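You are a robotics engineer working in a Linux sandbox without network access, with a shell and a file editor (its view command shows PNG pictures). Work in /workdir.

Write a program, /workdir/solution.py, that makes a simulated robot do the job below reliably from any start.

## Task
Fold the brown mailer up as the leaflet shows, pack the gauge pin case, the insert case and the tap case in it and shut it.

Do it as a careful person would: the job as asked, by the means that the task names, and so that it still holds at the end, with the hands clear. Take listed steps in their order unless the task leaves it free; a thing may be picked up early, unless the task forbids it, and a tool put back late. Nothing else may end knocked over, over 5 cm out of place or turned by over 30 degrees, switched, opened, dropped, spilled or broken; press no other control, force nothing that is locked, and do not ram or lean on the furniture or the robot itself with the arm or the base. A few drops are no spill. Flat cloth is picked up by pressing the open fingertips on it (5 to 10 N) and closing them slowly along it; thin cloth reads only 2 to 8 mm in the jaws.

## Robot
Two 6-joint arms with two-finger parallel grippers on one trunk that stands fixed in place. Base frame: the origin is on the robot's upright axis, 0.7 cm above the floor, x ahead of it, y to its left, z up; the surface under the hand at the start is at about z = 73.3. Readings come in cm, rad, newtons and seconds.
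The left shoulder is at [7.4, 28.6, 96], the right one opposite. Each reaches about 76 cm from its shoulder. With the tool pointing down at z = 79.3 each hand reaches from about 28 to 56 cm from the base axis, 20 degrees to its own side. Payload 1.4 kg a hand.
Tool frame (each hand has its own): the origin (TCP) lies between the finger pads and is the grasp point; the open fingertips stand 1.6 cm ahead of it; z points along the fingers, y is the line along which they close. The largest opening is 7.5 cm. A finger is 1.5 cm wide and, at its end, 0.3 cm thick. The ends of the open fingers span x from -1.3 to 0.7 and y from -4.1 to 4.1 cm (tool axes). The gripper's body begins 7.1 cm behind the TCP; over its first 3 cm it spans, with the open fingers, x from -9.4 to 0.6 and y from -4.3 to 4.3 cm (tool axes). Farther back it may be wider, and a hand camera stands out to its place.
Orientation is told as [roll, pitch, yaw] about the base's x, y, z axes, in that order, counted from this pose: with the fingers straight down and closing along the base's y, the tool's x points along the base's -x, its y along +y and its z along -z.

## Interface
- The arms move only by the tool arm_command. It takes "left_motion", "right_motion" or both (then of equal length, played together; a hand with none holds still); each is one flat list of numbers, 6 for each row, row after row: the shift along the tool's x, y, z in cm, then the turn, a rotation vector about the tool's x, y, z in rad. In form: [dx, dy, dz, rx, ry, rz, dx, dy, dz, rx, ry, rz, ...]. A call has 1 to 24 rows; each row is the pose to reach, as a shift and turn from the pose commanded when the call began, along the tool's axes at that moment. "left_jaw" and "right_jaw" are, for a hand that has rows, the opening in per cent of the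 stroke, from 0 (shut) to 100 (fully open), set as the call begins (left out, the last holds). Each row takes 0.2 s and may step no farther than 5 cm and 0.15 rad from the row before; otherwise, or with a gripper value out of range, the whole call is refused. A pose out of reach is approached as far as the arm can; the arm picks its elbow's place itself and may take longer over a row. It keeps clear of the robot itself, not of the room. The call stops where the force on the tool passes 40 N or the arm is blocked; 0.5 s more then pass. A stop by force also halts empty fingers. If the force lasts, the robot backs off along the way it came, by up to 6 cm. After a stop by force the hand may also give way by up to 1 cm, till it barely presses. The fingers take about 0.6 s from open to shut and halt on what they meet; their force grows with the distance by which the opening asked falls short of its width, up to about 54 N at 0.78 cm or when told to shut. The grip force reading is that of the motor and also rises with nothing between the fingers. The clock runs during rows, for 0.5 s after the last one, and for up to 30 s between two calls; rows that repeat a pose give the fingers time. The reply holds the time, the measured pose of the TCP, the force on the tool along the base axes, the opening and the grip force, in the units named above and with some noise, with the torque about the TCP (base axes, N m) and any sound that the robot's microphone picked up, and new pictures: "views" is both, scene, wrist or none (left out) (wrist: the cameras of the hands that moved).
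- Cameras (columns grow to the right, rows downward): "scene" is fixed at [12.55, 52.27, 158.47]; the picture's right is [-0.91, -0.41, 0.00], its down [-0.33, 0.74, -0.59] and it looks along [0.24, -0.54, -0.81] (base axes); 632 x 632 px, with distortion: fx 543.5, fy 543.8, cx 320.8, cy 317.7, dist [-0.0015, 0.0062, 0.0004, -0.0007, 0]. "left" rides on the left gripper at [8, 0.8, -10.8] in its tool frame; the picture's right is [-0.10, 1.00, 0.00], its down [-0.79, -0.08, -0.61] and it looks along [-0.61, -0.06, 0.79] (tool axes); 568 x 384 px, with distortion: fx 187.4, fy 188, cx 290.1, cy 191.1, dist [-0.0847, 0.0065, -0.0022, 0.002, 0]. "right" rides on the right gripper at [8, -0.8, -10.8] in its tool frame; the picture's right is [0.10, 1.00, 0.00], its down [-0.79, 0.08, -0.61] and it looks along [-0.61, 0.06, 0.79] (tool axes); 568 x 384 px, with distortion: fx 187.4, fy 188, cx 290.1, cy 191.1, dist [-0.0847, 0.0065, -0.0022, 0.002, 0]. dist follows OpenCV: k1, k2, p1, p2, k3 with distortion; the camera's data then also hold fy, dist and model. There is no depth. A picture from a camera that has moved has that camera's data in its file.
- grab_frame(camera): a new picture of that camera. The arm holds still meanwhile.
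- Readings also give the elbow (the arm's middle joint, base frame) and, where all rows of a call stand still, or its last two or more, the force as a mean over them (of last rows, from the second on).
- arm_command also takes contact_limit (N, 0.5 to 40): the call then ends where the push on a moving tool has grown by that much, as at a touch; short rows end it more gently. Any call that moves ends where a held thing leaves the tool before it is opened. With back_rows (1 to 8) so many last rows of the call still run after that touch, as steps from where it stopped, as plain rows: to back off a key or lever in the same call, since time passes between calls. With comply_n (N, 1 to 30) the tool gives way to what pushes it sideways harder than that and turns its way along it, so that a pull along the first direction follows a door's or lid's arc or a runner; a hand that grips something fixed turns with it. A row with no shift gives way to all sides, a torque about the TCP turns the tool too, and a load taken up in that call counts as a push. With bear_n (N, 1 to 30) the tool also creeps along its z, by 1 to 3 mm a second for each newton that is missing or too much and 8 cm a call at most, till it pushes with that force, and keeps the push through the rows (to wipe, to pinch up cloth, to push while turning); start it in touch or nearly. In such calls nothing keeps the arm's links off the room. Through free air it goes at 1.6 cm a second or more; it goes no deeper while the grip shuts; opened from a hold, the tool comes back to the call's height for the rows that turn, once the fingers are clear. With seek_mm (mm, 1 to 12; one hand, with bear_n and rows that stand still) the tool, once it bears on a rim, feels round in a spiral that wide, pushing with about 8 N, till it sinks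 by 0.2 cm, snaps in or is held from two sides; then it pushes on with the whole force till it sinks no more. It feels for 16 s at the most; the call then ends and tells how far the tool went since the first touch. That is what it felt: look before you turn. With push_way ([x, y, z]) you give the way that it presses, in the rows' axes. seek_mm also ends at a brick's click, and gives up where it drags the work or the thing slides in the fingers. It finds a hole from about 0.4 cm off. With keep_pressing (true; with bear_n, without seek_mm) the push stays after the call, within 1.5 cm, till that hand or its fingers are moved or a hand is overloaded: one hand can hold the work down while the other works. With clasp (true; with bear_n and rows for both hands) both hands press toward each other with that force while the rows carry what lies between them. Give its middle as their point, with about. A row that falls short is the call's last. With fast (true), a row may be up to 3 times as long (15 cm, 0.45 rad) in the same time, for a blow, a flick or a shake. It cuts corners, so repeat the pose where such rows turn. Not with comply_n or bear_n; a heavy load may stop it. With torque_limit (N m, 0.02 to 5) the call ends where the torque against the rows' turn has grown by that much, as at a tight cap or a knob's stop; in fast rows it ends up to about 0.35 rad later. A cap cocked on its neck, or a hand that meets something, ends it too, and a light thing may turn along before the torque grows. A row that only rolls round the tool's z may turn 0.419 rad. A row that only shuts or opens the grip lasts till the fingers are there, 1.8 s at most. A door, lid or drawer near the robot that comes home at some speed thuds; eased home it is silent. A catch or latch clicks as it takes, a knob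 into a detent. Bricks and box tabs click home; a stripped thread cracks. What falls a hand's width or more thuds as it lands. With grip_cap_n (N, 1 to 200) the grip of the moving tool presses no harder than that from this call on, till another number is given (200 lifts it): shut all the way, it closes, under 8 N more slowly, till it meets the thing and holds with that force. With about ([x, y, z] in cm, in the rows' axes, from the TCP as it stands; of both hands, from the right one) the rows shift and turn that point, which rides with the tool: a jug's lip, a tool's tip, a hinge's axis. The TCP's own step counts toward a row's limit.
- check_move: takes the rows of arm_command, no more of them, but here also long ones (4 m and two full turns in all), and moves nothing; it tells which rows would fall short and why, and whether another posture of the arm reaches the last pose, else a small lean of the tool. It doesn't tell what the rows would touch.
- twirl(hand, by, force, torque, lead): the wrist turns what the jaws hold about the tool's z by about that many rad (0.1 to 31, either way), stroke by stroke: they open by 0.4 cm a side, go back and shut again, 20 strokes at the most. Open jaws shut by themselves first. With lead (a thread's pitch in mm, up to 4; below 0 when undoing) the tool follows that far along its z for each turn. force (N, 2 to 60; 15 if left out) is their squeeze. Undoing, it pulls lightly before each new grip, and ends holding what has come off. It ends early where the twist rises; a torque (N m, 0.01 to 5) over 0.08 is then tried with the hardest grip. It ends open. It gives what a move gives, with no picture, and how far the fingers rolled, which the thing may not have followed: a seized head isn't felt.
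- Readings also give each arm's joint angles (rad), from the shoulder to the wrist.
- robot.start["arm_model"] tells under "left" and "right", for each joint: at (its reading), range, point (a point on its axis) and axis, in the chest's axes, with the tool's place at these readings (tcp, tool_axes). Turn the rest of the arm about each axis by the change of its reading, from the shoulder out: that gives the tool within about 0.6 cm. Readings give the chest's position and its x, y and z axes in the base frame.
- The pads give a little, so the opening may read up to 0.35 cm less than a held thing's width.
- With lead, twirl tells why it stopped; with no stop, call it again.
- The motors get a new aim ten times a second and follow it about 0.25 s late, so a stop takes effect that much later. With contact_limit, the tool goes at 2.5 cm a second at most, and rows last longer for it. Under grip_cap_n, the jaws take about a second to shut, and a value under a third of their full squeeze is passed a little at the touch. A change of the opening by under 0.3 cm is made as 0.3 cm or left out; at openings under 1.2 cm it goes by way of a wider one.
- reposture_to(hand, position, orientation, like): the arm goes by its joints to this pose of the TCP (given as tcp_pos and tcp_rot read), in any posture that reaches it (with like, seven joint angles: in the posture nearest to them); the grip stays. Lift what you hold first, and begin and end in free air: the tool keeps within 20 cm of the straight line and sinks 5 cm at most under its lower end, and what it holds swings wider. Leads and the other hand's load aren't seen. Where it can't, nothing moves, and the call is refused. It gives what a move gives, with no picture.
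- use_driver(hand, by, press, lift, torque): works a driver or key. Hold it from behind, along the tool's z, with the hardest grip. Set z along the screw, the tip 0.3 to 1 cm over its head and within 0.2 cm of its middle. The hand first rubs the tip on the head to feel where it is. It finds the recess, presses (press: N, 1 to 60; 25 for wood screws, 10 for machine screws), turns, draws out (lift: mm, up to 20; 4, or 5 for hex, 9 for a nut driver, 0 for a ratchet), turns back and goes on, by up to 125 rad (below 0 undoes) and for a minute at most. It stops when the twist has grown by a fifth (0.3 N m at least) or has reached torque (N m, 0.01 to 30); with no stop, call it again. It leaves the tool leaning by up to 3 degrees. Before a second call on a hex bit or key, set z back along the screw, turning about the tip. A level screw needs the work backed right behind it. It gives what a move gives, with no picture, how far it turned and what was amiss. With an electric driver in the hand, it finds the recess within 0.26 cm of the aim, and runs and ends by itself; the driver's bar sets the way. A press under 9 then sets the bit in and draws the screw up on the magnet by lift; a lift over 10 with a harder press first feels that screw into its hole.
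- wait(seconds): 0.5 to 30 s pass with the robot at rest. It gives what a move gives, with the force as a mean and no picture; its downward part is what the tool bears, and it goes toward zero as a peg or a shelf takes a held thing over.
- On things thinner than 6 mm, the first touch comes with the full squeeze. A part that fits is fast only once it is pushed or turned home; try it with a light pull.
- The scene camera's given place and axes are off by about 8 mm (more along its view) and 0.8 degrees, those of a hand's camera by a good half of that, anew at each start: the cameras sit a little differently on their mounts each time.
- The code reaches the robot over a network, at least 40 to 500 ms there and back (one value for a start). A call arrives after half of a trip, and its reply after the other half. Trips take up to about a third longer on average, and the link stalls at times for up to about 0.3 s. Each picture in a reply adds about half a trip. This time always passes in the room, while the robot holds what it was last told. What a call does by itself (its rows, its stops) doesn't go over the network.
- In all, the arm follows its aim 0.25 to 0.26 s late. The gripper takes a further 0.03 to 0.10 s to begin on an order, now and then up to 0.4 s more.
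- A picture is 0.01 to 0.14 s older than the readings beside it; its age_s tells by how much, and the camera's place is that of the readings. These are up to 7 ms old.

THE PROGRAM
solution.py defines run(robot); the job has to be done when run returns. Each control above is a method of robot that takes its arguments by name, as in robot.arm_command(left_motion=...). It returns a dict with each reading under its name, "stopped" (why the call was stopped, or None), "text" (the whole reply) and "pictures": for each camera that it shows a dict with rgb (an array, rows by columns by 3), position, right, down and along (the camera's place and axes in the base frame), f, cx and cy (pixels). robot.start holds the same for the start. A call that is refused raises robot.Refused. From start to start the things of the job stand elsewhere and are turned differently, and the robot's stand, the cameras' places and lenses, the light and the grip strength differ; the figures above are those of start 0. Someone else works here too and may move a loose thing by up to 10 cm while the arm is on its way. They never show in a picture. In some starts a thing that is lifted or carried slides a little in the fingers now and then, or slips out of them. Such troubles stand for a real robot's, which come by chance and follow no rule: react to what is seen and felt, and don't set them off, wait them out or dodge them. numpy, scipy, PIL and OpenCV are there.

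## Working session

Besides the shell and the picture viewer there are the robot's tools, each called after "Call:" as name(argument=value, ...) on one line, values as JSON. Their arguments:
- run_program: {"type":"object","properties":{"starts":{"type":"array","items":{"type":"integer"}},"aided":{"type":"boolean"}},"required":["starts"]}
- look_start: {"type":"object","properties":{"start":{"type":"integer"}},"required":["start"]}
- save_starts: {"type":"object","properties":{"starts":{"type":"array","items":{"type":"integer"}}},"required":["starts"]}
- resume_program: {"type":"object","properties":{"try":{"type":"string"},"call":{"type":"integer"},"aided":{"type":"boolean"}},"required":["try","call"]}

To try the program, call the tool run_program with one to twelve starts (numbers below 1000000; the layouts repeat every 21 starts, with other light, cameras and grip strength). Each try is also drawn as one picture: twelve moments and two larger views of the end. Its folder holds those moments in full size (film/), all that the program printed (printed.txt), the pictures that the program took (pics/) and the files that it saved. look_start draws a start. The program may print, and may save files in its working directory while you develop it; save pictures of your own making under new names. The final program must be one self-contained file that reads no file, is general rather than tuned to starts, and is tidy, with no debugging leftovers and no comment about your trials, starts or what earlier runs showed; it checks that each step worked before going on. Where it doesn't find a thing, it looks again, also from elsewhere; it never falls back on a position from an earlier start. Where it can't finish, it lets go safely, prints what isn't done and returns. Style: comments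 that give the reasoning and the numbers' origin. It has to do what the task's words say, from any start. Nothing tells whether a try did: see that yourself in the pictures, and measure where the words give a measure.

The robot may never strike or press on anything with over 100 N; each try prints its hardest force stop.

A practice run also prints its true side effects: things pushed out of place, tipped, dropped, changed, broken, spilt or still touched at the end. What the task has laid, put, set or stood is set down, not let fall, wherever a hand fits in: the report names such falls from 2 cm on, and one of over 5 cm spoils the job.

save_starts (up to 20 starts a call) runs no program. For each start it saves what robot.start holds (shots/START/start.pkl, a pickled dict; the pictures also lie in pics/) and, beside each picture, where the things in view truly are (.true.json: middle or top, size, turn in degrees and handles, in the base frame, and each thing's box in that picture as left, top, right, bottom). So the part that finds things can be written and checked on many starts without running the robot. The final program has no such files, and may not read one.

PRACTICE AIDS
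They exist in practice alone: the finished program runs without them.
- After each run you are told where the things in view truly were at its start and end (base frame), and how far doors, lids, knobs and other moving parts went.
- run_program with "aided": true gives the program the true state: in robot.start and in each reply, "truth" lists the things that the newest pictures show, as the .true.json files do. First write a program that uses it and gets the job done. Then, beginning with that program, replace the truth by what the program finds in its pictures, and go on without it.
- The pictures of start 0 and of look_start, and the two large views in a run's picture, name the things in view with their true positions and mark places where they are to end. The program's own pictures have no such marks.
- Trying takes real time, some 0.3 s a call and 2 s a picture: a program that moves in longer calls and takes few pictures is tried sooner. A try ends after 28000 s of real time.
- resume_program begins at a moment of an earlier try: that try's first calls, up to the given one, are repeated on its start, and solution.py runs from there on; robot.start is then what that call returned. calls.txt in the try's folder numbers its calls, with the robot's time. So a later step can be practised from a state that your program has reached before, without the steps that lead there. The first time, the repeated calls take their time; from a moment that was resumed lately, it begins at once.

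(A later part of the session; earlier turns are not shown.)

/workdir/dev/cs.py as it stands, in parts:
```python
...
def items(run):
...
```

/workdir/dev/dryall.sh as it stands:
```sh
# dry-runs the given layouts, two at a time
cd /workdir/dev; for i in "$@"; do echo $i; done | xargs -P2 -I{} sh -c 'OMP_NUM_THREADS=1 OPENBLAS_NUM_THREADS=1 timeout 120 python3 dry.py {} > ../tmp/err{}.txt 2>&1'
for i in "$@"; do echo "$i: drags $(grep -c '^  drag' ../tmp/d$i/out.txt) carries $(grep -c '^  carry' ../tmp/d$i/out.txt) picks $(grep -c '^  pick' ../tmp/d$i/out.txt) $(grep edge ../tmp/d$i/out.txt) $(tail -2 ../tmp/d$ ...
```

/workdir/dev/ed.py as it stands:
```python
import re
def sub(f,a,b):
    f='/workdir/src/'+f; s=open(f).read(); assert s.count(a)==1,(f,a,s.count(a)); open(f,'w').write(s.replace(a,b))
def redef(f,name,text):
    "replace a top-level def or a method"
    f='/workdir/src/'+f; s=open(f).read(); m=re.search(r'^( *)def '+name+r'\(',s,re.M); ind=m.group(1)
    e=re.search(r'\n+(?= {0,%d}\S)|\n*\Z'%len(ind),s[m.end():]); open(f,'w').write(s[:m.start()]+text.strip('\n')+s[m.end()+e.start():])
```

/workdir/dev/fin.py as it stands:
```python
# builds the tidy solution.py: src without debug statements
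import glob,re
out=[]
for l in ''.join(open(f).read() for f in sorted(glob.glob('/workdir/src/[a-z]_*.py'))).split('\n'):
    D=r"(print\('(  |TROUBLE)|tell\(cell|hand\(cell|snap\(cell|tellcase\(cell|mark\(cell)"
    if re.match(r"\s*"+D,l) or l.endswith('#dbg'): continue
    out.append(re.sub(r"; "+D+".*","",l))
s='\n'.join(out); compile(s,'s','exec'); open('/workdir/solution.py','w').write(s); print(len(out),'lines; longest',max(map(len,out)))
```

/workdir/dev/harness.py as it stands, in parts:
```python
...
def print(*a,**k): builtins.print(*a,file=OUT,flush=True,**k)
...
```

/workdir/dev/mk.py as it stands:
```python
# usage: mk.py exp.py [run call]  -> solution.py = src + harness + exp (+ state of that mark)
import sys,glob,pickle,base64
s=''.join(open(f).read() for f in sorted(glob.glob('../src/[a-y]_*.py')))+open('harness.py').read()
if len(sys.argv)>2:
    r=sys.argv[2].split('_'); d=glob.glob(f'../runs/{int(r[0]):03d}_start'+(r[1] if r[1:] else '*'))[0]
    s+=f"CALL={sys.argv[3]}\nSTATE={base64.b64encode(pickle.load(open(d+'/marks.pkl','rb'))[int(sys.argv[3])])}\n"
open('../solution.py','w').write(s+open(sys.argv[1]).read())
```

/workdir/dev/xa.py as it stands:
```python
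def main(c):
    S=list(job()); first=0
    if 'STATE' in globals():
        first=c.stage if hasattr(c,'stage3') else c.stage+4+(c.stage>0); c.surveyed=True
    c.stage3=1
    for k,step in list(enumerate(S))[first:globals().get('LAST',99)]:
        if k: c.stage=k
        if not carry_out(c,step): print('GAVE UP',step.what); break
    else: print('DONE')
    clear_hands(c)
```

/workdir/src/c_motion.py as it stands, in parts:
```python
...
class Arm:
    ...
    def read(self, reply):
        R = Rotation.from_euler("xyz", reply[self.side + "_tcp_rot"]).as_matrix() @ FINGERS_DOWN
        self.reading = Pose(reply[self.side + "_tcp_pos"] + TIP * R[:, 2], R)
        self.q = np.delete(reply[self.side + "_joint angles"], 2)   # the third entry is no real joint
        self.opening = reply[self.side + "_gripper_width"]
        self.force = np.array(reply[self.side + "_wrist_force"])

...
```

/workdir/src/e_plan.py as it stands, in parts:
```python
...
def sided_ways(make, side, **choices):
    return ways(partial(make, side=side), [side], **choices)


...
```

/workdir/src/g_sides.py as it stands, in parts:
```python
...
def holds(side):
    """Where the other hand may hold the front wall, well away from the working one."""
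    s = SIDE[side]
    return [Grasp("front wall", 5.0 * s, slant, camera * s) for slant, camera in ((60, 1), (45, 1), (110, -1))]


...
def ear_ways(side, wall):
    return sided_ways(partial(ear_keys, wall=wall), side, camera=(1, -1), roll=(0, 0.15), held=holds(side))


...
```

```bash
cd /workdir; awk '/^  carry/{c=$0} /^  ear/{n++} n>=1&&n<=3' runs/072_start221/out.txt | cut -c1-190 | head -22; echo ----; grep -B3 -m1 '^  ear' runs/072_start229/out.txt | cut -c1-190; awk '/^  ear/{n++} n>=1&&n<=4' runs/072_start229/out.txt | cut -c1-190 | head -26; echo ----; grep -B6 -A14 '!! 676' runs/072_start221/out.txt | cut -c1-190; echo ----; grep -B5 -A8 '!! 33' runs/072_start229/out.txt | cut -c1-190
```

```text
  ear left {'wall': 'front', 'side': 'left', 'camera': -1, 'roll': 0.15, 'held': Grasp(panel='front wall', along=5.0, slant=60, camera=1)}
    215 l over at [-6.4 -5.1  3.6] err [ 0.  -0.1  0.1] [-0. -0.  0.] F [-2.  4. -2.] T [-6.  6. -2.] w 5.25
    217 l squeezed at [-6.5 -4.8  3.6] err [ 0.2 -0.4  0.4] [-2. -1.  0.] F [ 3. -7.  1.] T [0. 3. 2.] w 2.29
  >> 224 0.86 [48.5 11.5 75.1] -106 | 48.9 11.6 75.1 -106.0 0 FW=91/90 BW=83/84? RFE=-18/-18 RBE=-10/-10? RLW=-6/-6 LFE=-21/-21 LBE=-14/-13
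== MARK 224 fold the left front ear t 387.5 cpu 27
  >> 232 recovered 0.92 [48.5 11.5 75.1] -106 | 48.9 11.6 75.1 -106.0 0 FW=90/90 BW=83/84 RFE=-18/-18 RBE=-10/-10? RLW=-6/-6 LFE=-19/-21 LBE=-14/-13?
  carry left {'lift': 0, 'slant': 75, 'along': -4, 'camera': -1} [ 44.     8.   -90.01] goal [ 44.     8.   -90.01]
    245 l carried at [ 2.1 -9.9  3.5] err [-0.2 -0.3  0.1] [ 0. -0. -0.] F [ 1.  7. -1.] T [-4. -9. -7.] w 0.23
  >> 251 carried 0.93 [43.7  8.1 75.1] -89 | 44.2 8.2 75.1 -89.0 0 FW=89/88 BW=83/82 RFE=-17/-18 RBE=-11/-10? RLW=-6/-6? LFE=-20/-21 LBE=-14/-13
  ear left {'wall': 'front', 'side': 'left', 'camera': 1, 'roll': 0, 'held': Grasp(panel='front wall', along=5.0, slant=60, camera=1)}
    288 l over at [-6.9 -4.8  3.1] err [-0.1  0.2  0. ] [ 0. -0.  0.] F [-2.  1. -5.] T [1. 9. 4.] w 5.34
    290 l squeezed at [-6.8 -4.4  3.1] err [0.1 0.1 0. ] [ 0. -1. -0.] F [ 0. -4.  3.] T [ 0. 10.  1.] w 2.12
  >> 297 0.94 [43.7  8.4 75.1] -89 | 44.1 8.4 75.1 -89.0 0 FW=90/90 BW=83/82? RFE=-17/-18 RBE=-11/-10 RLW=-6/-6 LFE=92/90 LBE=-13/-13
== MARK 297 fold the left front ear t 497.9 cpu 34
  ear left {'wall': 'back', 'side': 'left', 'camera': 1, 'roll': 0, 'held': Grasp(panel='front wall', along=5.0, slant=60, camera=1)}
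    333 l over at [-6.9  5.5  3.1] err [-0.1  0.  -0. ] [-0.  0.  0.] F [-1. -6.  3.] T [-3.  6. -8.] w 5.31
    335 l squeezed at [-6.8  5.1  3.2] err [0.  0.2 0.2] [-0. -0.  1.] F [-1.  4. -3.] T [-5.  7. -1.] w 2.12
  >> 342 0.95 [43.1  8.6 75.1] -89 | 43.5 8.5 75.1 -89.0 0 FW=91/91 BW=77/80? RFE=-17/-18 RBE=-10/-10 RLW=-6/-6? LFE=91/90 LBE=92/89
== MARK 342 fold the left back ear t 570.7 cpu 36
----
  carry left {'lift': 0, 'slant': 60, 'along': -4, 'camera': 1} [  48.11   11.   -102.8 ] goal [ 44.     4.   -90.01]
    196 l carried at [ 14.4 -11.3   3.6] err [-0.2  0.2  0.2] [ 0. -0. -0.] F [ 3. -3.  1.] T [ 4. -1. -5.] w 0.24
  >> 202 carried 0.90 [48.2 10.8 74.1] -103 | 48.4 10.5 74.0 -103.0 0 FW=81/81 BW=86/85 RFE=-21/-15 RBE=-10/-10? RLW=-5/-2 LFE=-22/-22 LBE=-15/-13
  ear left {'wall': 'front', 'side': 'left', 'camera': -1, 'roll': 0.15, 'held': Grasp(panel='front wall', along=5.0, slant=45, camera=1)}
  ear left {'wall': 'front', 'side': 'left', 'camera': -1, 'roll': 0.15, 'held': Grasp(panel='front wall', along=5.0, slant=45, camera=1)}
    232 l over at [-6.4 -5.1  3.6] err [ 0.  -0.1  0.1] [-0.  0. -0.] F [-3.  6. -3.] T [-6. 15. -5.] w 5.35
    234 l squeezed at [-6.6 -4.8  3.3] err [ 0.1 -0.4  0. ] [-1. -0. -0.] F [ 2. -6.  1.] T [-1.  8.  2.] w 2.35
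  >> 241 0.93 [48.3 11.3 74.1] -103 | 48.5 11.0 74.0 -104.0 0 FW=89/89 BW=85/84? RFE=-15/-15 RBE=-10/-10 RLW=-4/-2 LFE=-23/-24 LBE=-14/-13
== MARK 241 fold the left front ear t 453.9 cpu 28
  >> 249 recovered 0.93 [48.3 11.2 74.1] -103 | 48.5 11.0 74.0 -104.0 0 FW=88/89 BW=85/84 RFE=-15/-15 RBE=-10/-10? RLW=-4/-2 LFE=-23/-24 LBE=-14/-13?
  ear left {'wall': 'front', 'side': 'left', 'camera': -1, 'roll': 0.15, 'held': Grasp(panel='front wall', along=5.0, slant=45, camera=1)}
    275 l over at [-6.6 -5.   3.5] err [-0.2  0.  -0. ] [-0.  0. -0.] F [-3.  7. -2.] T [-1.  7. -4.] w 5.35
    277 l squeezed at [-6.6 -4.9  3.4] err [ 0.  -0.5  0.1] [-1. -0. -0.] F [ 1. -2.  1.] T [-4.  4. -1.] w 2.35
  >> 284 0.87 [48.  11.8 74.1] -103 | 48.2 11.4 74.0 -103.0 0 FW=90/90 BW=84/83? RFE=-15/-15 RBE=-10/-10 RLW=-4/-2 LFE=-22/-23 LBE=-14/-13
== MARK 284 fold the left front ear t 530.0 cpu 30
  >> 294 recovered 0.94 [48.1 11.7 74.1] -103 | 48.2 11.4 74.0 -103.0 0 FW=89/90 BW=84/83 RFE=-15/-15 RBE=-10/-10? RLW=-3/-2 LFE=-22/-23 LBE=-14/-13?
  ear left {'wall': 'front', 'side': 'left', 'camera': 1, 'roll': 0, 'held': Grasp(panel='front wall', along=5.0, slant=60, camera=1)}
    323 l over at [-6.9 -5.   2.9] err [-0.   0.1 -0.2] [0. 0. 0.] F [-2.  1.  1.] T [-5. 11. -1.] w 5.35
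    325 l squeezed at [-6.8 -4.3  3.2] err [0.1 0.2 0.1] [ 0. -1.  0.] F [ 2. -5.  2.] T [ 4. 10. -3.] w 2.11
  >> 332 0.93 [48.1 11.7 74.1] -103 | 48.2 11.4 74.0 -104.0 0 FW=90/90 BW=84/82? RFE=-15/-15 RBE=-10/-10 RLW=-3/-2 LFE=82/88 LBE=-14/-13
== MARK 332 fold the left front ear t 613.1 cpu 33
  carry left {'lift': 0, 'slant': 75, 'along': -4, 'camera': -1} [ 44.     4.   -90.01] goal [ 44.     4.   -90.01]
    347 l carried at [ 5.6 -8.2  3.5] err [-0.1  0.2  0.1] [ 1. -0. -0.] F [ 1.  5. -1.] T [-5.  5. -8.] w 0.26
  >> 353 carried 0.92 [44.3  4.2 74.1] -90 | 44.3 4.0 74.0 -91.0 0 FW=88/88 BW=80/79 RFE=-15/-15 RBE=-10/-10? RLW=-5/-2? LFE=85/88 LBE=-14/-13
  ear left {'wall': 'back', 'side': 'left', 'camera': 1, 'roll': 0, 'held': Grasp(panel='front wall', along=5.0, slant=60, camera=1)}
    384 l over at [-6.9  5.4  3.3] err [-0.1 -0.2  0. ] [-1. -0.  0.] F [-3.  6. -4.] T [ 4. 15. -2.] w 5.26
    386 l squeezed at [-6.8  5.1  3.4] err [0.  0.1 0.2] [-0. -0.  0.] F [-1.  3. -3.] T [-2.  5.  0.] w 2.04
  >> 393 0.92 [43.8  4.4 74.1] -89 | 43.7 4.2 74.0 -90.0 0 FW=91/91 BW=76/74? RFE=-15/-16 RBE=-9/-10 RLW=-3/-2? LFE=86/88 LBE=97/90
== MARK 393 fold the left back ear t 722.7 cpu 39
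----
    657 l carried at [-2.  -2.5  3.8] err [-0.1 -0.2  0.4] [-0.  0.  0.] F [-0. -0.  3.] T [-4. -1. -7.] w 0.26
  >> 663 carried 0.86 [43.6 -0.3 75. ] -70 | 44.1 -0.1 75.1 -70.0 0 FW=90/90 BW=89/90 RFE=87/90 RBE=87/90? ROW=89/90? RWT=86/87 RIW=93/93 RLW=-5/-6? LFE=91/90? LBE=88/90 LOW=89/90 LWT=86/84 
  pack {'name': 'insert case', 'slant': 10, 'side': 'left', 'yaw': 180}
  pick insert case left {'slant': 10, 'flip': 3.141592653589793, 'tilt': 0, 'room': 2.6}
  cs 667 inser 0.78 [51.5 44.9] 19 | [52.2, 44.8, 75.7] 19.0 0
    674 l gripped 17.4 at [-39.9  22.4  -0. ] err [-0.1 -0.4 -0.3] [-0.  0. -0.] F [-0. -1.  2.] T [-6. -7.  0.] w 3.97
  !! 676 stopped in row 1 (left hand): the held thing left the tool; the commanded pose is now the measured one
pack the insert case: the right hand was stopped on its way
TROUBLE 16 ['carry_out', 'pack', 'put_in', 'stand_by', 'travel']
  >> 681 recovered 0.82 [43.6 -0.4 75. ] -70 | 44.1 -0.1 75.1 -70.0 0 FW=90/90 BW=89/90 RFE=87/90? RBE=87/90? ROW=89/90 RWT=86/87 RIW=93/93 RLW=-5/-6 LFE=91/90? LBE=88/90? LOW=88/90 LWT=86/8
  pack {'name': 'insert case', 'slant': 10, 'side': 'left', 'yaw': 180}
  pick insert case left {'slant': 10, 'flip': 3.141592653589793, 'tilt': 0, 'room': 2.6}
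  cs 684 inser 0.76 [51.6 44.8] 25 | [51.9, 44.8, 75.7] 26.0 0
    691 l gripped 15.7 at [-39.7  23.3   0.2] err [ 0.   0.3 -0.1] [ 1. -0. -1.] F [-0. -4.  2.] T [-1.  6.  2.] w 3.97
    711 l low at [-2.1  2.6  2.2] err [0.2 0.2 0.2] [ 1. -0. -1.] F [-7. -5.  0.] T [ 5. -6.  3.] w 3.97
    713 l down at [-2.6  2.1  1. ] err [-0.3 -0.3  0. ] [-0.  1. -0.] F [2. 0. 4.] T [-17.   6. -10.] w 3.97
  inspect right {'height': 25, 'roll': 0}
  in 723  gau [5.8 0.1] 90 ([5.7 0.3] 90) ins [-3.   1.8] 0 ([-2.9  1.9] -1) tap [33.  13.7] 6
== MARK 723 pack the insert case t 1177.4 cpu 60
  fetch tap case {'side': 'right', 'veer': 0, 'sway': 0, 'lean': 30, 'roll': 90}
  cs 730 tap c 0.73 [ 57.8 -32. ] 115 | [58.3, -31.5, 75.7] 115.0 0
----
  cs 21 tap c 0.39 [ 48.9 -22.2] 68 | [49.3, -22.0, 74.6] 66.0 0
== MARK 21 find the mailer t 39.2 cpu 4
  pick tap case right {'slant': 20, 'flip': 3.141592653589793, 'tilt': 0, 'room': 2.6}
  cs 24 tap c 0.67 [ 49.2 -22.4] 66 | [49.3, -22.0, 74.6] 66.0 0
    30 r gripped 20.6 at [-36.5  -1.9   0.1] err [-0.1  0.1 -0.2] [ 0.  0. -0.] F [ 0. -2.  3.] T [6. 2. 3.] w 2.57
  !! 33 stopped in row 6 (right hand): the held thing left the tool; the commanded pose is now the measured one
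pry the front wall up: the right hand was stopped on its way
TROUBLE 21 ['carry_out', 'pry', 'arrange', 'drag', 'make_room', 'put_aside', 'travel']
  >> 38 recovered 0.87 [54.2 13.6 74.3] 79 | 54.4 13.4 74.0 79.0 0 
  drag [54.25 13.58 79.04] [ 54.    12.   160.01] goal [  54.     12.   -200.01]
  >> 52 dragged 0.94 [56.4 13.2 74.2] 128 | 56.5 12.9 74.0 128.0 0 
  drag [ 56.39  13.24 128.23] [ 54.    12.   160.01] goal [  54.     12.   -200.01]
  >> 64 dragged 0.95 [55.6 12.5 74.2] 147 | 55.7 12.2 74.0 147.0 0 
  pry left {'lean': 12, 'along': 5, 'camera': 1}
```

```bash
cd /workdir; for d in runs/072_*; do grep -H '>> ' $d/out.txt | grep -E '>> [0-9]+ ([a-z]+ )?0\.([0-5][0-9]|6[0-4]) ' | cut -c6-210; done | sed 's/\/out.txt://'; for d in runs/072_*; do echo "${d#runs/} $(grep '^  in ' $d/out.txt | tail -1)"; done
```

```text
072_start227  >> 226 carried 0.61 [48.6  7.8 73.2] -91 | 48.1 8.9 73.4 -89.0 0 FW=82/83 BW=86/82 LID=3/-1 RFE=-20/-13 RBE=-13/-10? RLW=-8/-6 LFE=-15/-14 LBE=-16/-13
072_start219   in 828  gau [5.4 0.5] 91 ([5.6 0.5] 92) ins [-1.9  2.1] 0 ([-1.7  2.2] 1) tap [-2.3 -2.4] 0 ([-2.3 -2.4] -1)
072_start221   in 981  gau [4.9 0.4] 91 ([5.  0.4] 91) ins [-2.5  2.7] -3 ([-2.7  2.8] -4) tap [-2.4 -2.5] 1 ([-2.6 -2.5] 1)
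072_start225   in 842  gau [5.5 0.1] 93 ([5.7 0.2] 92) ins [-2.2  1.9] 1 ([-1.9  2.1] 2) tap [-1.8 -2.4] 1 ([-1.7 -2.3] 0)
072_start227   in 912  gau [5.3 0.8] 91 ([5.6 0.8] 90) ins [-2.1  2.2] -1 ([-2.   2.6] -1) tap [-2.6 -2.6] 1 ([-2.6 -2.4] 1)
072_start228   in 802  gau [5.3 1. ] 89 ([5.6 1.1] 90) ins [-1.7  2.1] 1 ([-1.9  2.1] 2) tap [-2.7 -2.5] 0 ([-2.7 -2.5] 2)
072_start229   in 978  gau [5.1 0.9] 92 ([5.3 0.9] 92) ins [-2.6  2.2] 1 ([-2.6  2.2] 1) tap [-2.8 -2.4] 0 ([-2.8 -2.4] 0)
072_start230   in 839  gau [5.6 0.2] 91 ([5.7 0.3] 89) ins [-2.1  2. ] 1 ([-2.   2.1] -1) tap [-1.8 -2.5] 0 ([-1.7 -2.4] -0)
072_start231   in 807  gau [5.3 0.1] 91 ([5.4 0.2] 91) ins [-2.4  2.1] 0 ([-2.2  2.2] -0) tap [-2.1 -2.4] 2 ([-2.1 -2.3] 3)
072_start232   in 850  gau [5.3 0.4] 91 ([5.6 0.4] 90) ins [-2.2  2.4] 1 ([-2.2  2.5] -2) tap [-2.4 -2.4] 0 ([-2.3 -2.2] 0)
072_start233   in 806  gau [ 5.3 -0.3] 90 ([ 5.5 -0.2] 88) ins [-2.2  2.2] 0 ([-2.   2.3] 0) tap [-2.3 -2.5] 1 ([-2.1 -2.3] 1)
```

```bash
cd /workdir; python3 - <<'E'
import glob,re,collections
S=collections.defaultdict(list)
for d in sorted(glob.glob('runs/0[4-7]*')):
    try: L=open(d+'/out.txt').read().split('\n')
    except: continue
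    cur=None
    for l in L:
        m=re.match(r"  ear (\w+) .*'wall': '(\w+)'.*'camera': (-?1), 'roll': ([\d.]+)",l)
        if m: cur=m.groups()
        m=re.match(r"  >> \d+ 0\.\d+ ",l)
        if m and cur:
            k=(cur[0][0]+cur[1][0]+'e').upper(); t=re.search(k+r'=(-?\d+)/(-?\d+)',l)
            if t: S[cur].append((int(t[2]),d[5:]))
            cur=None
for k,v in sorted(S.items()): print(k,len(v),'low:',[x for x in v if x[0]<72], [x for x in v if x[0]>=72] if len(v)<12 else '')
E
```

```text
('left', 'back', '1', '0') 67 low: [] 
('left', 'back', '1', '0.15') 8 low: [] [(90, '049_start0'), (89, '053_start10'), (82, '062_start108'), (84, '063_start114'), (84, '064_start114'), (84, '064_start119'), (86, '065_start123'), (84, '072_start231')]
('left', 'front', '-1', '0') 10 low: [(33, '049_start5'), (54, '064_start121')] [(85, '049_start0'), (86, '053_start10'), (87, '059_start18'), (91, '063_start114'), (93, '064_start114'), (89, '064_start121'), (89, '065_start123'), (91, '072_start228')]
('left', 'front', '-1', '0.15') 10 low: [(-20, '059_start19'), (-23, '066_start145'), (-24, '066_start145'), (-21, '072_start221'), (-24, '072_start229'), (-23, '072_start229')] [(92, '059_start19'), (96, '065_start124'), (93, '066_start124'), (92, '066_start145')]
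('left', 'front', '1', '0') 49 low: [(68, '049_start5'), (-16, '051_start2')] 
('left', 'front', '1', '0.15') 17 low: [] 
('right', 'back', '1', '0') 69 low: [] 
('right', 'back', '1', '0.15') 5 low: [] [(85, '049_start11'), (89, '051_start2'), (91, '053_start13'), (82, '053_start15'), (86, '053_start6')]
('right', 'front', '-1', '0') 31 low: [] 
('right', 'front', '1', '0') 18 low: [] 
('right', 'front', '1', '0.15') 27 low: [] 
```

```bash
cd /workdir/dev; grep -n "^def ways" -A14 ../src/e_plan.py; cat > /tmp/e.py <<'E'
exec(open('ed.py').read())
redef('g_sides.py','ear_ways','''def ear_ways(side, wall):
    return [way for camera, rolls in ((1, (0, 0.15)), (-1, (0,)))
            for way in sided_ways(partial(ear_keys, wall=wall), side, camera=[camera], roll=rolls, held=holds(side))]
''')
E
python3 /tmp/e.py; grep -n "def ear_ways" -A4 ../src/g_sides.py; python3 mk.py xa.py; sh dryall.sh 19 11 8 20 2 5 9 12 14 16 1 4 6 7 2>&1 | grep -v "flaps would not" | cut -c1-170
```

```text
15:def ways(make, sides=SIDE, **choices):
16-    return [Way(side, partial(make, **dict(zip(choices, values))))
17-            for values in itertools.product(*choices.values()) for side in sides]
18-
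19-
20-def sided_ways(make, side, **choices):
21-    return ways(partial(make, side=side), [side], **choices)
22-
23-
24-def stacked(keys):
25-    return np.array([key.pose.p for key in keys]), np.array([key.pose.R for key in keys])
26-
27-
28-def ease(cell, side, p, R):
29-    """How freely an arm passes through poses (..., K): its least room at the joints' limits
67:def ear_ways(side, wall):
68-    return [way for camera, rolls in ((1, (0, 0.15)), (-1, (0,)))
69-            for way in sided_ways(partial(ear_keys, wall=wall), side, camera=[camera], roll=rolls, held=holds(side))]
70-
71-
19: drags 1 carries 15 picks 5   edge 34.0 0.12 leaflet 84.0 DONE == MARK 785 end t 1648.2999999999934 cpu 56 
11: drags 0 carries 10 picks 4   edge 32.5 -0.1 leaflet 79.0 DONE == MARK 595 end t 1151.2999999999984 cpu 45 
8: drags 1 carries 12 picks 5   edge 32.5 0.0 leaflet 76.0 DONE == MARK 692 end t 1423.3999999999967 cpu 57 
20: drags 1 carries 6 picks 5   edge 26.5 0.12 leaflet 76.0 DONE == MARK 510 end t 984.9999999999989 cpu 39 
2: drags 0 carries 6 picks 6   edge 20.5 -0.03 leaflet 72.0 DONE == MARK 547 end t 1059.2999999999986 cpu 57 
5: drags 0 carries 6 picks 5   edge 31.5 0.15 leaflet 81.0 DONE == MARK 506 end t 977.199999999999 cpu 31 
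9: drags 1 carries 6 picks 5   edge 18.5 0.09 leaflet 56.0 DONE == MARK 544 end t 1057.9999999999986 cpu 58 
12: drags 1 carries 7 picks 5   edge 23.5 0.08 leaflet 72.0 DONE == MARK 553 end t 1082.2999999999993 cpu 42 
14: drags 1 carries 6 picks 3   edge 31.5 0.12 leaflet 81.0 DONE == MARK 488 end t 935.9999999999992 cpu 30 
16: drags 1 carries 6 picks 4   edge 21.5 0.0 leaflet 71.0 DONE == MARK 492 end t 955.5999999999991 cpu 40 
      1 pack the tap case: the tap case has come down on something	TROUBLE 16 ['carry_out', 'pack', 'put_in', 'ld', 'lay_down']
1: drags 1 carries 8 picks 5   edge 23.5 -0.12 leaflet 69.0 DONE == MARK 566 end t 1113.1999999999991 cpu 43 
4: drags 1 carries 6 picks 5   edge 17.0 0.06 leaflet 59.0 DONE == MARK 547 end t 1071.2999999999995 cpu 52 
6: drags 1 carries 6 picks 6   edge 17.0 -0.03 leaflet 64.0 DONE == MARK 552 end t 1072.399999999999 cpu 57 
7: drags 1 carries 7 picks 5   edge 17.5 -0.06 leaflet 65.0 DONE == MARK 562 end t 1082.9999999999989 cpu 58 
```

```bash
cd /workdir/dev; python3 fin.py; cd ..; cp solution.py bak/final073.py; rm -rf bak/src073; cp -r src bak/src073; python3 -c "import ast;ast.parse(open('solution.py').read())"; grep -nE "print\(|tell|snap|#dbg|mark\(|open\(|truth|hand\(cell" solution.py | cut -c1-140; diff bak/final069.py solution.py | grep '^[<>]' | cut -c1-150
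```

```text
2602 lines; longest 137
349:    def footprint(self, point):
500:    """A Kalman filter over all that the pictures can tell.
1161:            seen *= (1 - facing[..., 0] * sample(others, outer)) * min(0.6 / view.footprint(near), 1)
1425:    also tell a flap's angle best. Returns the keys for the mailer as it now lies."""
2467:    # On a shut mailer so many edges run side by side that the panels' shades tell more than a fit.
2485:    # Half shut, the lid has hardly taken a set yet. A hand that is off its course by now tells
2588:            print(f"{step.what}: {trouble}")
2601:    print("Not done: " + "; ".join(undone) if undone else "The mailer is packed and shut.")
>     def loosen(self, spread):
>         """Allows for every crease having given by so many degrees."""
>         self.P[self.AT["creases"], self.AT["creases"]] += np.radians(spread) ** 2
> 
<     """Brings the mailer's state up to date. It may have slid by `shift`, and each doubt lists the
<     settings that some creases may have. Where it isn't there, it is sought farther afield."""
>     """Brings the mailer's state up to date. It may have slid by `shift`, and each doubt lists the settings
>     that some creases may have. Where that doesn't fit, its other creases may have given, or it was moved."""
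<     for reach, swing in ((shift, 0.1 * shift), (13, 0.8)):
>     for reach, swing, give in ((shift, 0.1 * shift, 0), (0.9, 0, 5), (3, 0.3, 5), (13, 0.8, 5)):
>         tracker.loosen(give)
<         results.append((tracker.fit(views, WIDE[1 + (reach < 1):]), tracker.x, tracker.P))
>         results.append((tracker.fit(views, WIDE[1 + (reach < 0.5):]), tracker.x, tracker.P))
> def stands_loose(mailer):
>     """Whether nothing but their creases holds the long walls up. The left side wall is locked first."""
>     return mailer.angles["left outer wall"] < 80
> 
> 
> def approach_front(cell, way):
>     """The approach to the front wall, which a failed try may have bent."""
>     return approach(cell, way, "front wall" if cell.failures and stands_loose(cell.mailer) else None)
> 
> 
<     keys = approach(cell, Way(holder, lambda mailer: [key._replace(opening=2.6) for key in holding(way.make(mailer))]))
>     hold = Way(holder, lambda mailer: [key._replace(opening=2.6) for key in holding(way.make(mailer))])
>     keys = approach_front(cell, hold)
<             keys = approach(cell, way)
>             keys = approach_front(cell, way)
<             look(cell, shift=3)
>             if stands_loose(cell.mailer):   # the chatter lets its walls sink back
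>                 cell.tracker.loosen(4)
>             look(cell, shift=0.9)
< def fold_keys(mailer, name, grasp, opening, yielding=0, least=30):
<     """The hand clears the bench from `least` degrees on. A wall that is lower is scooped up by its edge."""
> def fold_keys(mailer, name, grasp, opening, spare=0.0, yielding=0, least=30):
>     """The hand clears the bench from `least` degrees on. A wall that is lower is scooped up by its edge.
>     The bench leaves little room for the outer finger; the inner one keeps `spare` more, for a wall seen too low."""
<     keys = [Key(shifted(grasp_pose(shape, grasp, back), lower * (back > 0)), opening, shape) for back in (2 * opening, 2, 0)]
>     aside = spare / 2 * shape.frames[name][1][:, 2]
>     keys = [Key(shifted(grasp_pose(shape, grasp, back), aside + lower * (back > 0)), opening + spare, shape)
>             for back in (2 * opening, 2, 0)]
<     return ways(partial(fold_keys, name="front wall", opening=2.0), grasp=grasps)
>     return ways(partial(fold_keys, name="front wall", opening=2.0, spare=0.9), grasp=grasps)
<     keys = approach(cell, way)
>     keys = approach(cell, way, wall + " wall" if cell.failures else None)
<     return sided_ways(partial(ear_keys, wall=wall), side, camera=(1, -1), roll=(0, 0.15), held=holds(side))
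>     return [way for camera, rolls in ((1, (0, 0.15)), (-1, (0,)))
>             for way in sided_ways(partial(ear_keys, wall=wall), side, camera=[camera], roll=rolls, held=holds(side))]
```

Call:
run_program(starts=[234,235,236,237,238,239,242,250,251,252,253,254])

```text
start 234: the program ran to its end; ended at 1456 s after 845 calls; force stops 0; side effects: none; picture: runs/073_start234/film.png
truly, at the start (base frame, cm): brown mailer middle [42.0, 0.8, 73.5], turned -110.0 degrees; gauge pin case middle [44.8, -24.6, 74.2], turned -126.0 degrees; brown mailer inside top [42.4, 0.6, 73.7], turned -110.0 degrees; insert case middle [55.7, 45.8, 74.2], turned -39.0 degrees; tap case middle [61.0, -29.6, 74.2], turned -155.0 degrees; brown mailer right inner wall middle [35.5, -17.2, 73.5], turned to 0.0 degrees (shut 90.0, open 0.0); brown mailer right wall top middle [36.6, -14.3, 73.5], turned to 0.0 degrees (shut 90.0, open 0.0); brown mailer right outer wall middle [37.7, -11.2, 73.5], turned to -0.0 degrees (shut 90.0, open 0.0); brown mailer right front ear middle [30.3, -7.6, 73.5], turned to -0.0 degrees (shut 90.0, open 0.0); brown mailer right back ear middle [45.6, -13.2, 73.5], turned to 0.0 degrees (shut 90.0, open 0.0); brown mailer left front ear middle [38.4, 14.7, 73.5], turned to -0.0 degrees (shut 90.0, open 0.0); brown mailer front wall middle [34.2, 3.6, 73.5], turned to 0.0 degrees (shut 90.0, open 0.0); brown mailer right lid wing middle [53.8, -15.0, 73.5], turned to 0.0 degrees (shut 90.0, open 0.0); brown mailer left outer wall middle [46.4, 12.8, 73.5], turned to -0.0 degrees (shut 90.0, open 0.0); brown mailer back wall middle [49.8, -2.1, 73.5], turned to -0.0 degrees (shut 90.0, open 0.0); brown mailer left wall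 top middle [47.5, 15.8, 73.5], turned to 0.0 degrees (shut 90.0, open 0.0)
truly, at the end (base frame, cm): brown mailer right wall top middle [40.4, -20.8, 79.4], turned to 83.6 degrees (shut 90.0, open 0.0); brown mailer lid middle [40.8, -11.3, 79.1], turned to 91.3 degrees (shut 90.0, open 0.0); brown mailer right lid wing middle [40.5, -19.9, 77.0], turned to 92.0 degrees (shut 90.0, open 0.0); brown mailer right inner wall middle [40.5, -20.5, 76.6], turned to 95.7 degrees (shut 90.0, open 0.0); brown mailer right outer wall middle [40.4, -21.2, 76.5], turned to 89.6 degrees (shut 90.0, open 0.0); brown mailer front wall middle [35.4, -11.1, 76.4], turned to 89.2 degrees (shut 90.0, open 0.0); brown mailer back wall middle [46.1, -11.5, 76.5], turned to 91.3 degrees (shut 90.0, open 0.0); brown mailer left wall top middle [41.1, -1.8, 79.4], turned to 85.9 degrees (shut 90.0, open 0.0); brown mailer left lid wing middle [41.2, -2.7, 77.0], turned to 91.0 degrees (shut 90.0, open 0.0); brown mailer left inner wall middle [41.1, -2.2, 76.5], turned to 93.4 degrees (shut 90.0, open 0.0); brown mailer left outer wall middle [41.2, -1.5, 76.5], turned to 89.5 degrees (shut 90.0, open 0.0)
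truly, parts that move: brown mailer right inner wall turns from 90 (shut) to 0 (open) degrees: 0 at the start, 0 to 97.9 on the way, 95.7 at the end; brown mailer right wall top turns from 90 (shut) to 0 (open) degrees: 0 at the start, -0.1 to 99.3 on the way, 83.6 at the end; brown mailer right outer wall turns from 90 (shut) to 0 (open) degrees: -0 at the start, -0.1 to 90.5 on the way, 89.6 at the end; brown mailer right front ear turns from 90 (shut) to 0 (open) degrees: -0 at the start, -38.3 to 147.8 on the way, 89.5 at the end; brown mailer right back ear turns from 90 (shut) to 0 (open) degrees: 0 at the start, -27.1 to 148.1 on the way, 89.5 at the end; brown mailer left front ear turns from 90 (shut) to 0 (open) degrees: -0 at the start, -38.3 to 150 on the way, 89.5 at the end; brown mailer front wall turns from 90 (shut) to 0 (open) degrees: 0 at the start, 0 to 150.8 on the way, 89.2 at the end; brown mailer right lid wing turns from 90 (shut) to 0 (open) degrees: 0 at the start, -17.2 to 156.7 on the way, 92 at the end
The mailer is packed and shut.

start 235: the program ran to its end; ended at 1803 s after 1010 calls; force stops 0; side effects: none; picture: runs/073_start235/film.png
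truly, at the start (base frame, cm): brown mailer middle [27.7, -5.7, 73.5], turned -96.0 degrees; gauge pin case middle [47.8, -45.3, 74.2], turned 22.0 degrees; brown mailer inside top [28.1, -5.8, 73.6], turned -96.0 degrees; insert case middle [49.3, 24.4, 74.1], turned -136.0 degrees; tap case middle [29.8, -37.5, 74.1], turned -122.0 degrees; brown mailer left outer wall middle [29.1, 7.0, 73.5], turned to -0.0 degrees (shut 90.0, open 0.0); brown mailer left wall top middle [29.5, 10.2, 73.5], turned to 0.0 degrees (shut 90.0, open 0.0); brown mailer left front ear middle [20.9, 7.0, 73.5], turned to -0.0 degrees (shut 90.0, open 0.0); brown mailer left inner wall middle [29.8, 13.3, 73.5], turned to 0.0 degrees (shut 90.0, open 0.0); brown mailer left back ear middle [37.2, 5.2, 73.5], turned to 0.0 degrees (shut 90.0, open 0.0); brown mailer front wall middle [19.5, -4.8, 73.5], turned to -0.0 degrees (shut 90.0, open 0.0); brown mailer back wall middle [36.0, -6.6, 73.5], turned to -0.0 degrees (shut 90.0, open 0.0); brown mailer right inner wall middle [25.7, -24.8, 73.5], turned to 0.0 degrees (shut 90.0, open 0.0); brown mailer right wall top middle [26.0, -21.6, 73.5], turned to 0.0 degrees (shut 90.0, open 0.0); brown mailer right back ear middle [34.6, -18.4, 73.5], turned to 0.0 degrees (shut 90.0, open 0.0); brown mailer right outer wall middle [26.4, -18.4, 73.5], turned to -0.0 degrees (shut 90.0, open 0.0)
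truly, at the end (base frame, cm): brown mailer left wall top middle [31.2, 8.5, 79.3], turned to 85.5 degrees (shut 90.0, open 0.0); brown mailer right wall top middle [35.6, -10.0, 79.3], turned to 85.0 degrees (shut 90.0, open 0.0); brown mailer left outer wall middle [31.1, 8.8, 76.4], turned to 89.5 degrees (shut 90.0, open 0.0); brown mailer right outer wall middle [35.6, -10.4, 76.4], turned to 89.5 degrees (shut 90.0, open 0.0); brown mailer left inner wall middle [31.3, 8.1, 76.5], turned to 93.8 degrees (shut 90.0, open 0.0); brown mailer right inner wall middle [35.5, -9.7, 76.5], turned to 94.3 degrees (shut 90.0, open 0.0); brown mailer lid middle [33.4, -0.8, 79.1], turned to 91.2 degrees (shut 90.0, open 0.0); brown mailer back wall middle [38.6, 0.5, 76.4], turned to 91.3 degrees (shut 90.0, open 0.0); brown mailer front wall middle [28.1, -2.0, 76.4], turned to 89.1 degrees (shut 90.0, open 0.0)
truly, parts that move: brown mailer left outer wall turns from 90 (shut) to 0 (open) degrees: -0 at the start, -0 to 90.5 on the way, 89.5 at the end; brown mailer left wall top turns from 90 (shut) to 0 (open) degrees: 0 at the start, -0.1 to 99.3 on the way, 85.5 at the end; brown mailer left front ear turns from 90 (shut) to 0 (open) degrees: -0 at the start, -46.4 to 149.2 on the way, 89.5 at the end; brown mailer left inner wall turns from 90 (shut) to 0 (open) degrees: 0 at the start, 0 to 98.6 on the way, 93.8 at the end; brown mailer left back ear turns from 90 (shut) to 0 (open) degrees: 0 at the start, -33.7 to 144.9 on the way, 89.5 at the end; brown mailer front wall turns from 90 (shut) to 0 (open) degrees: -0 at the start, -0 to 152.9 on the way, 89.1 at the end; brown mailer back wall turns from 90 (shut) to 0 (open) degrees: -0 at the start, -0.4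 to 149.4 on the way, 91.3 at the end; brown mailer right inner wall turns from 90 (shut) to 0 (open) degrees: 0 at the start, -0.1 to 97.1 on the way, 94.3 at the end
pry the front wall up: the right hand was stopped on its way
pry the front wall up: the right hand was stopped on its way
The mailer is packed and shut.

start 236: the program ran to its end; ended at 1528 s after 886 calls; force stops 0; side effects: none; picture: runs/073_start236/film.png
truly, at the start (base frame, cm): brown mailer middle [47.5, 2.4, 74.7], turned -146.0 degrees; gauge pin case middle [48.7, -32.6, 75.4], turned 121.0 degrees; brown mailer inside top [47.7, 2.1, 74.8], turned -146.0 degrees; insert case middle [50.2, 22.6, 75.3], turned 164.0 degrees; tap case middle [43.9, -23.4, 75.3], turned 12.0 degrees; brown mailer right front ear middle [33.1, 2.5, 74.7], turned to -0.0 degrees (shut 90.0, open 0.0); brown mailer front wall middle [42.8, 9.3, 74.7], turned to 0.0 degrees (shut 90.0, open 0.0); brown mailer right inner wall middle [31.7, -8.4, 74.7], turned to 0.0 degrees (shut 90.0, open 0.0); brown mailer right back ear middle [42.4, -11.0, 74.7], turned to 0.0 degrees (shut 90.0, open 0.0); brown mailer right outer wall middle [37.0, -4.8, 74.7], turned to -0.0 degrees (shut 90.0, open 0.0); brown mailer right wall top middle [34.3, -6.6, 74.7], turned to 0.0 degrees (shut 90.0, open 0.0); brown mailer right lid wing middle [47.9, -17.3, 74.7], turned to 0.0 degrees (shut 90.0, open 0.0); brown mailer left front ear middle [52.7, 15.9, 74.7], turned to -0.0 degrees (shut 90.0, open 0.0); brown mailer back wall middle [52.2, -4.4, 74.7], turned to -0.0 degrees (shut 90.0, open 0.0); brown mailer lid middle [56.8, -11.1, 74.7], turned to -0.0 degrees (shut 90.0, open 0.0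); brown mailer left outer wall middle [58.0, 9.7, 74.7], turned to -0.0 degrees (shut 90.0, open 0.0)
truly, at the end (base frame, cm): brown mailer right wall top middle [39.2, -15.5, 80.5], turned to 84.5 degrees (shut 90.0, open 0.0); brown mailer right lid wing middle [40.0, -15.2, 78.1], turned to 89.6 degrees (shut 90.0, open 0.0); brown mailer right outer wall middle [39.0, -15.7, 77.6], turned to 89.5 degrees (shut 90.0, open 0.0); brown mailer lid middle [47.4, -10.7, 80.2], turned to 91.5 degrees (shut 90.0, open 0.0); brown mailer back wall middle [50.2, -15.2, 77.6], turned to 91.1 degrees (shut 90.0, open 0.0); brown mailer front wall middle [44.6, -6.0, 77.5], turned to 89.4 degrees (shut 90.0, open 0.0); brown mailer left wall top middle [55.6, -5.7, 80.5], turned to 83.6 degrees (shut 90.0, open 0.0); brown mailer left lid wing middle [54.9, -6.2, 78.1], turned to 89.3 degrees (shut 90.0, open 0.0); brown mailer left inner wall middle [55.3, -5.9, 77.7], turned to 95.7 degrees (shut 90.0, open 0.0); brown mailer left outer wall middle [55.9, -5.6, 77.6], turned to 89.6 degrees (shut 90.0, open 0.0)
truly, parts that move: brown mailer right front ear turns from 90 (shut) to 0 (open) degrees: -0 at the start, -45.2 to 156.1 on the way, 89.5 at the end; brown mailer front wall turns from 90 (shut) to 0 (open) degrees: 0 at the start, 0 to 152.6 on the way, 89.4 at the end; brown mailer right inner wall turns from 90 (shut) to 0 (open) degrees: 0 at the start, 0 to 98.1 on the way, 94.8 at the end; brown mailer right back ear turns from 90 (shut) to 0 (open) degrees: 0 at the start, -26.3 to 148.9 on the way, 89.5 at the end; brown mailer right outer wall turns from 90 (shut) to 0 (open) degrees: -0 at the start, -0.2 to 90.4 on the way, 89.5 at the end;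 brown mailer right wall top turns from 90 (shut) to 0 (open) degrees: 0 at the start, 0 to 99.2 on the way, 84.5 at the end; brown mailer right lid wing turns from 90 (shut) to 0 (open) degrees: 0 at the start, -20.9 to 155.4 on the way, 89.6 at the end; brown mailer left front ear turns from 90 (shut) to 0 (open) degrees: -0 at the start, -45.2 to 151.6 on the way, 89.5 at the end
The mailer is packed and shut.

start 237: the program ran to its end; ended at 1690 s after 933 calls; force stops 0; side effects: none; picture: runs/073_start237/film.png
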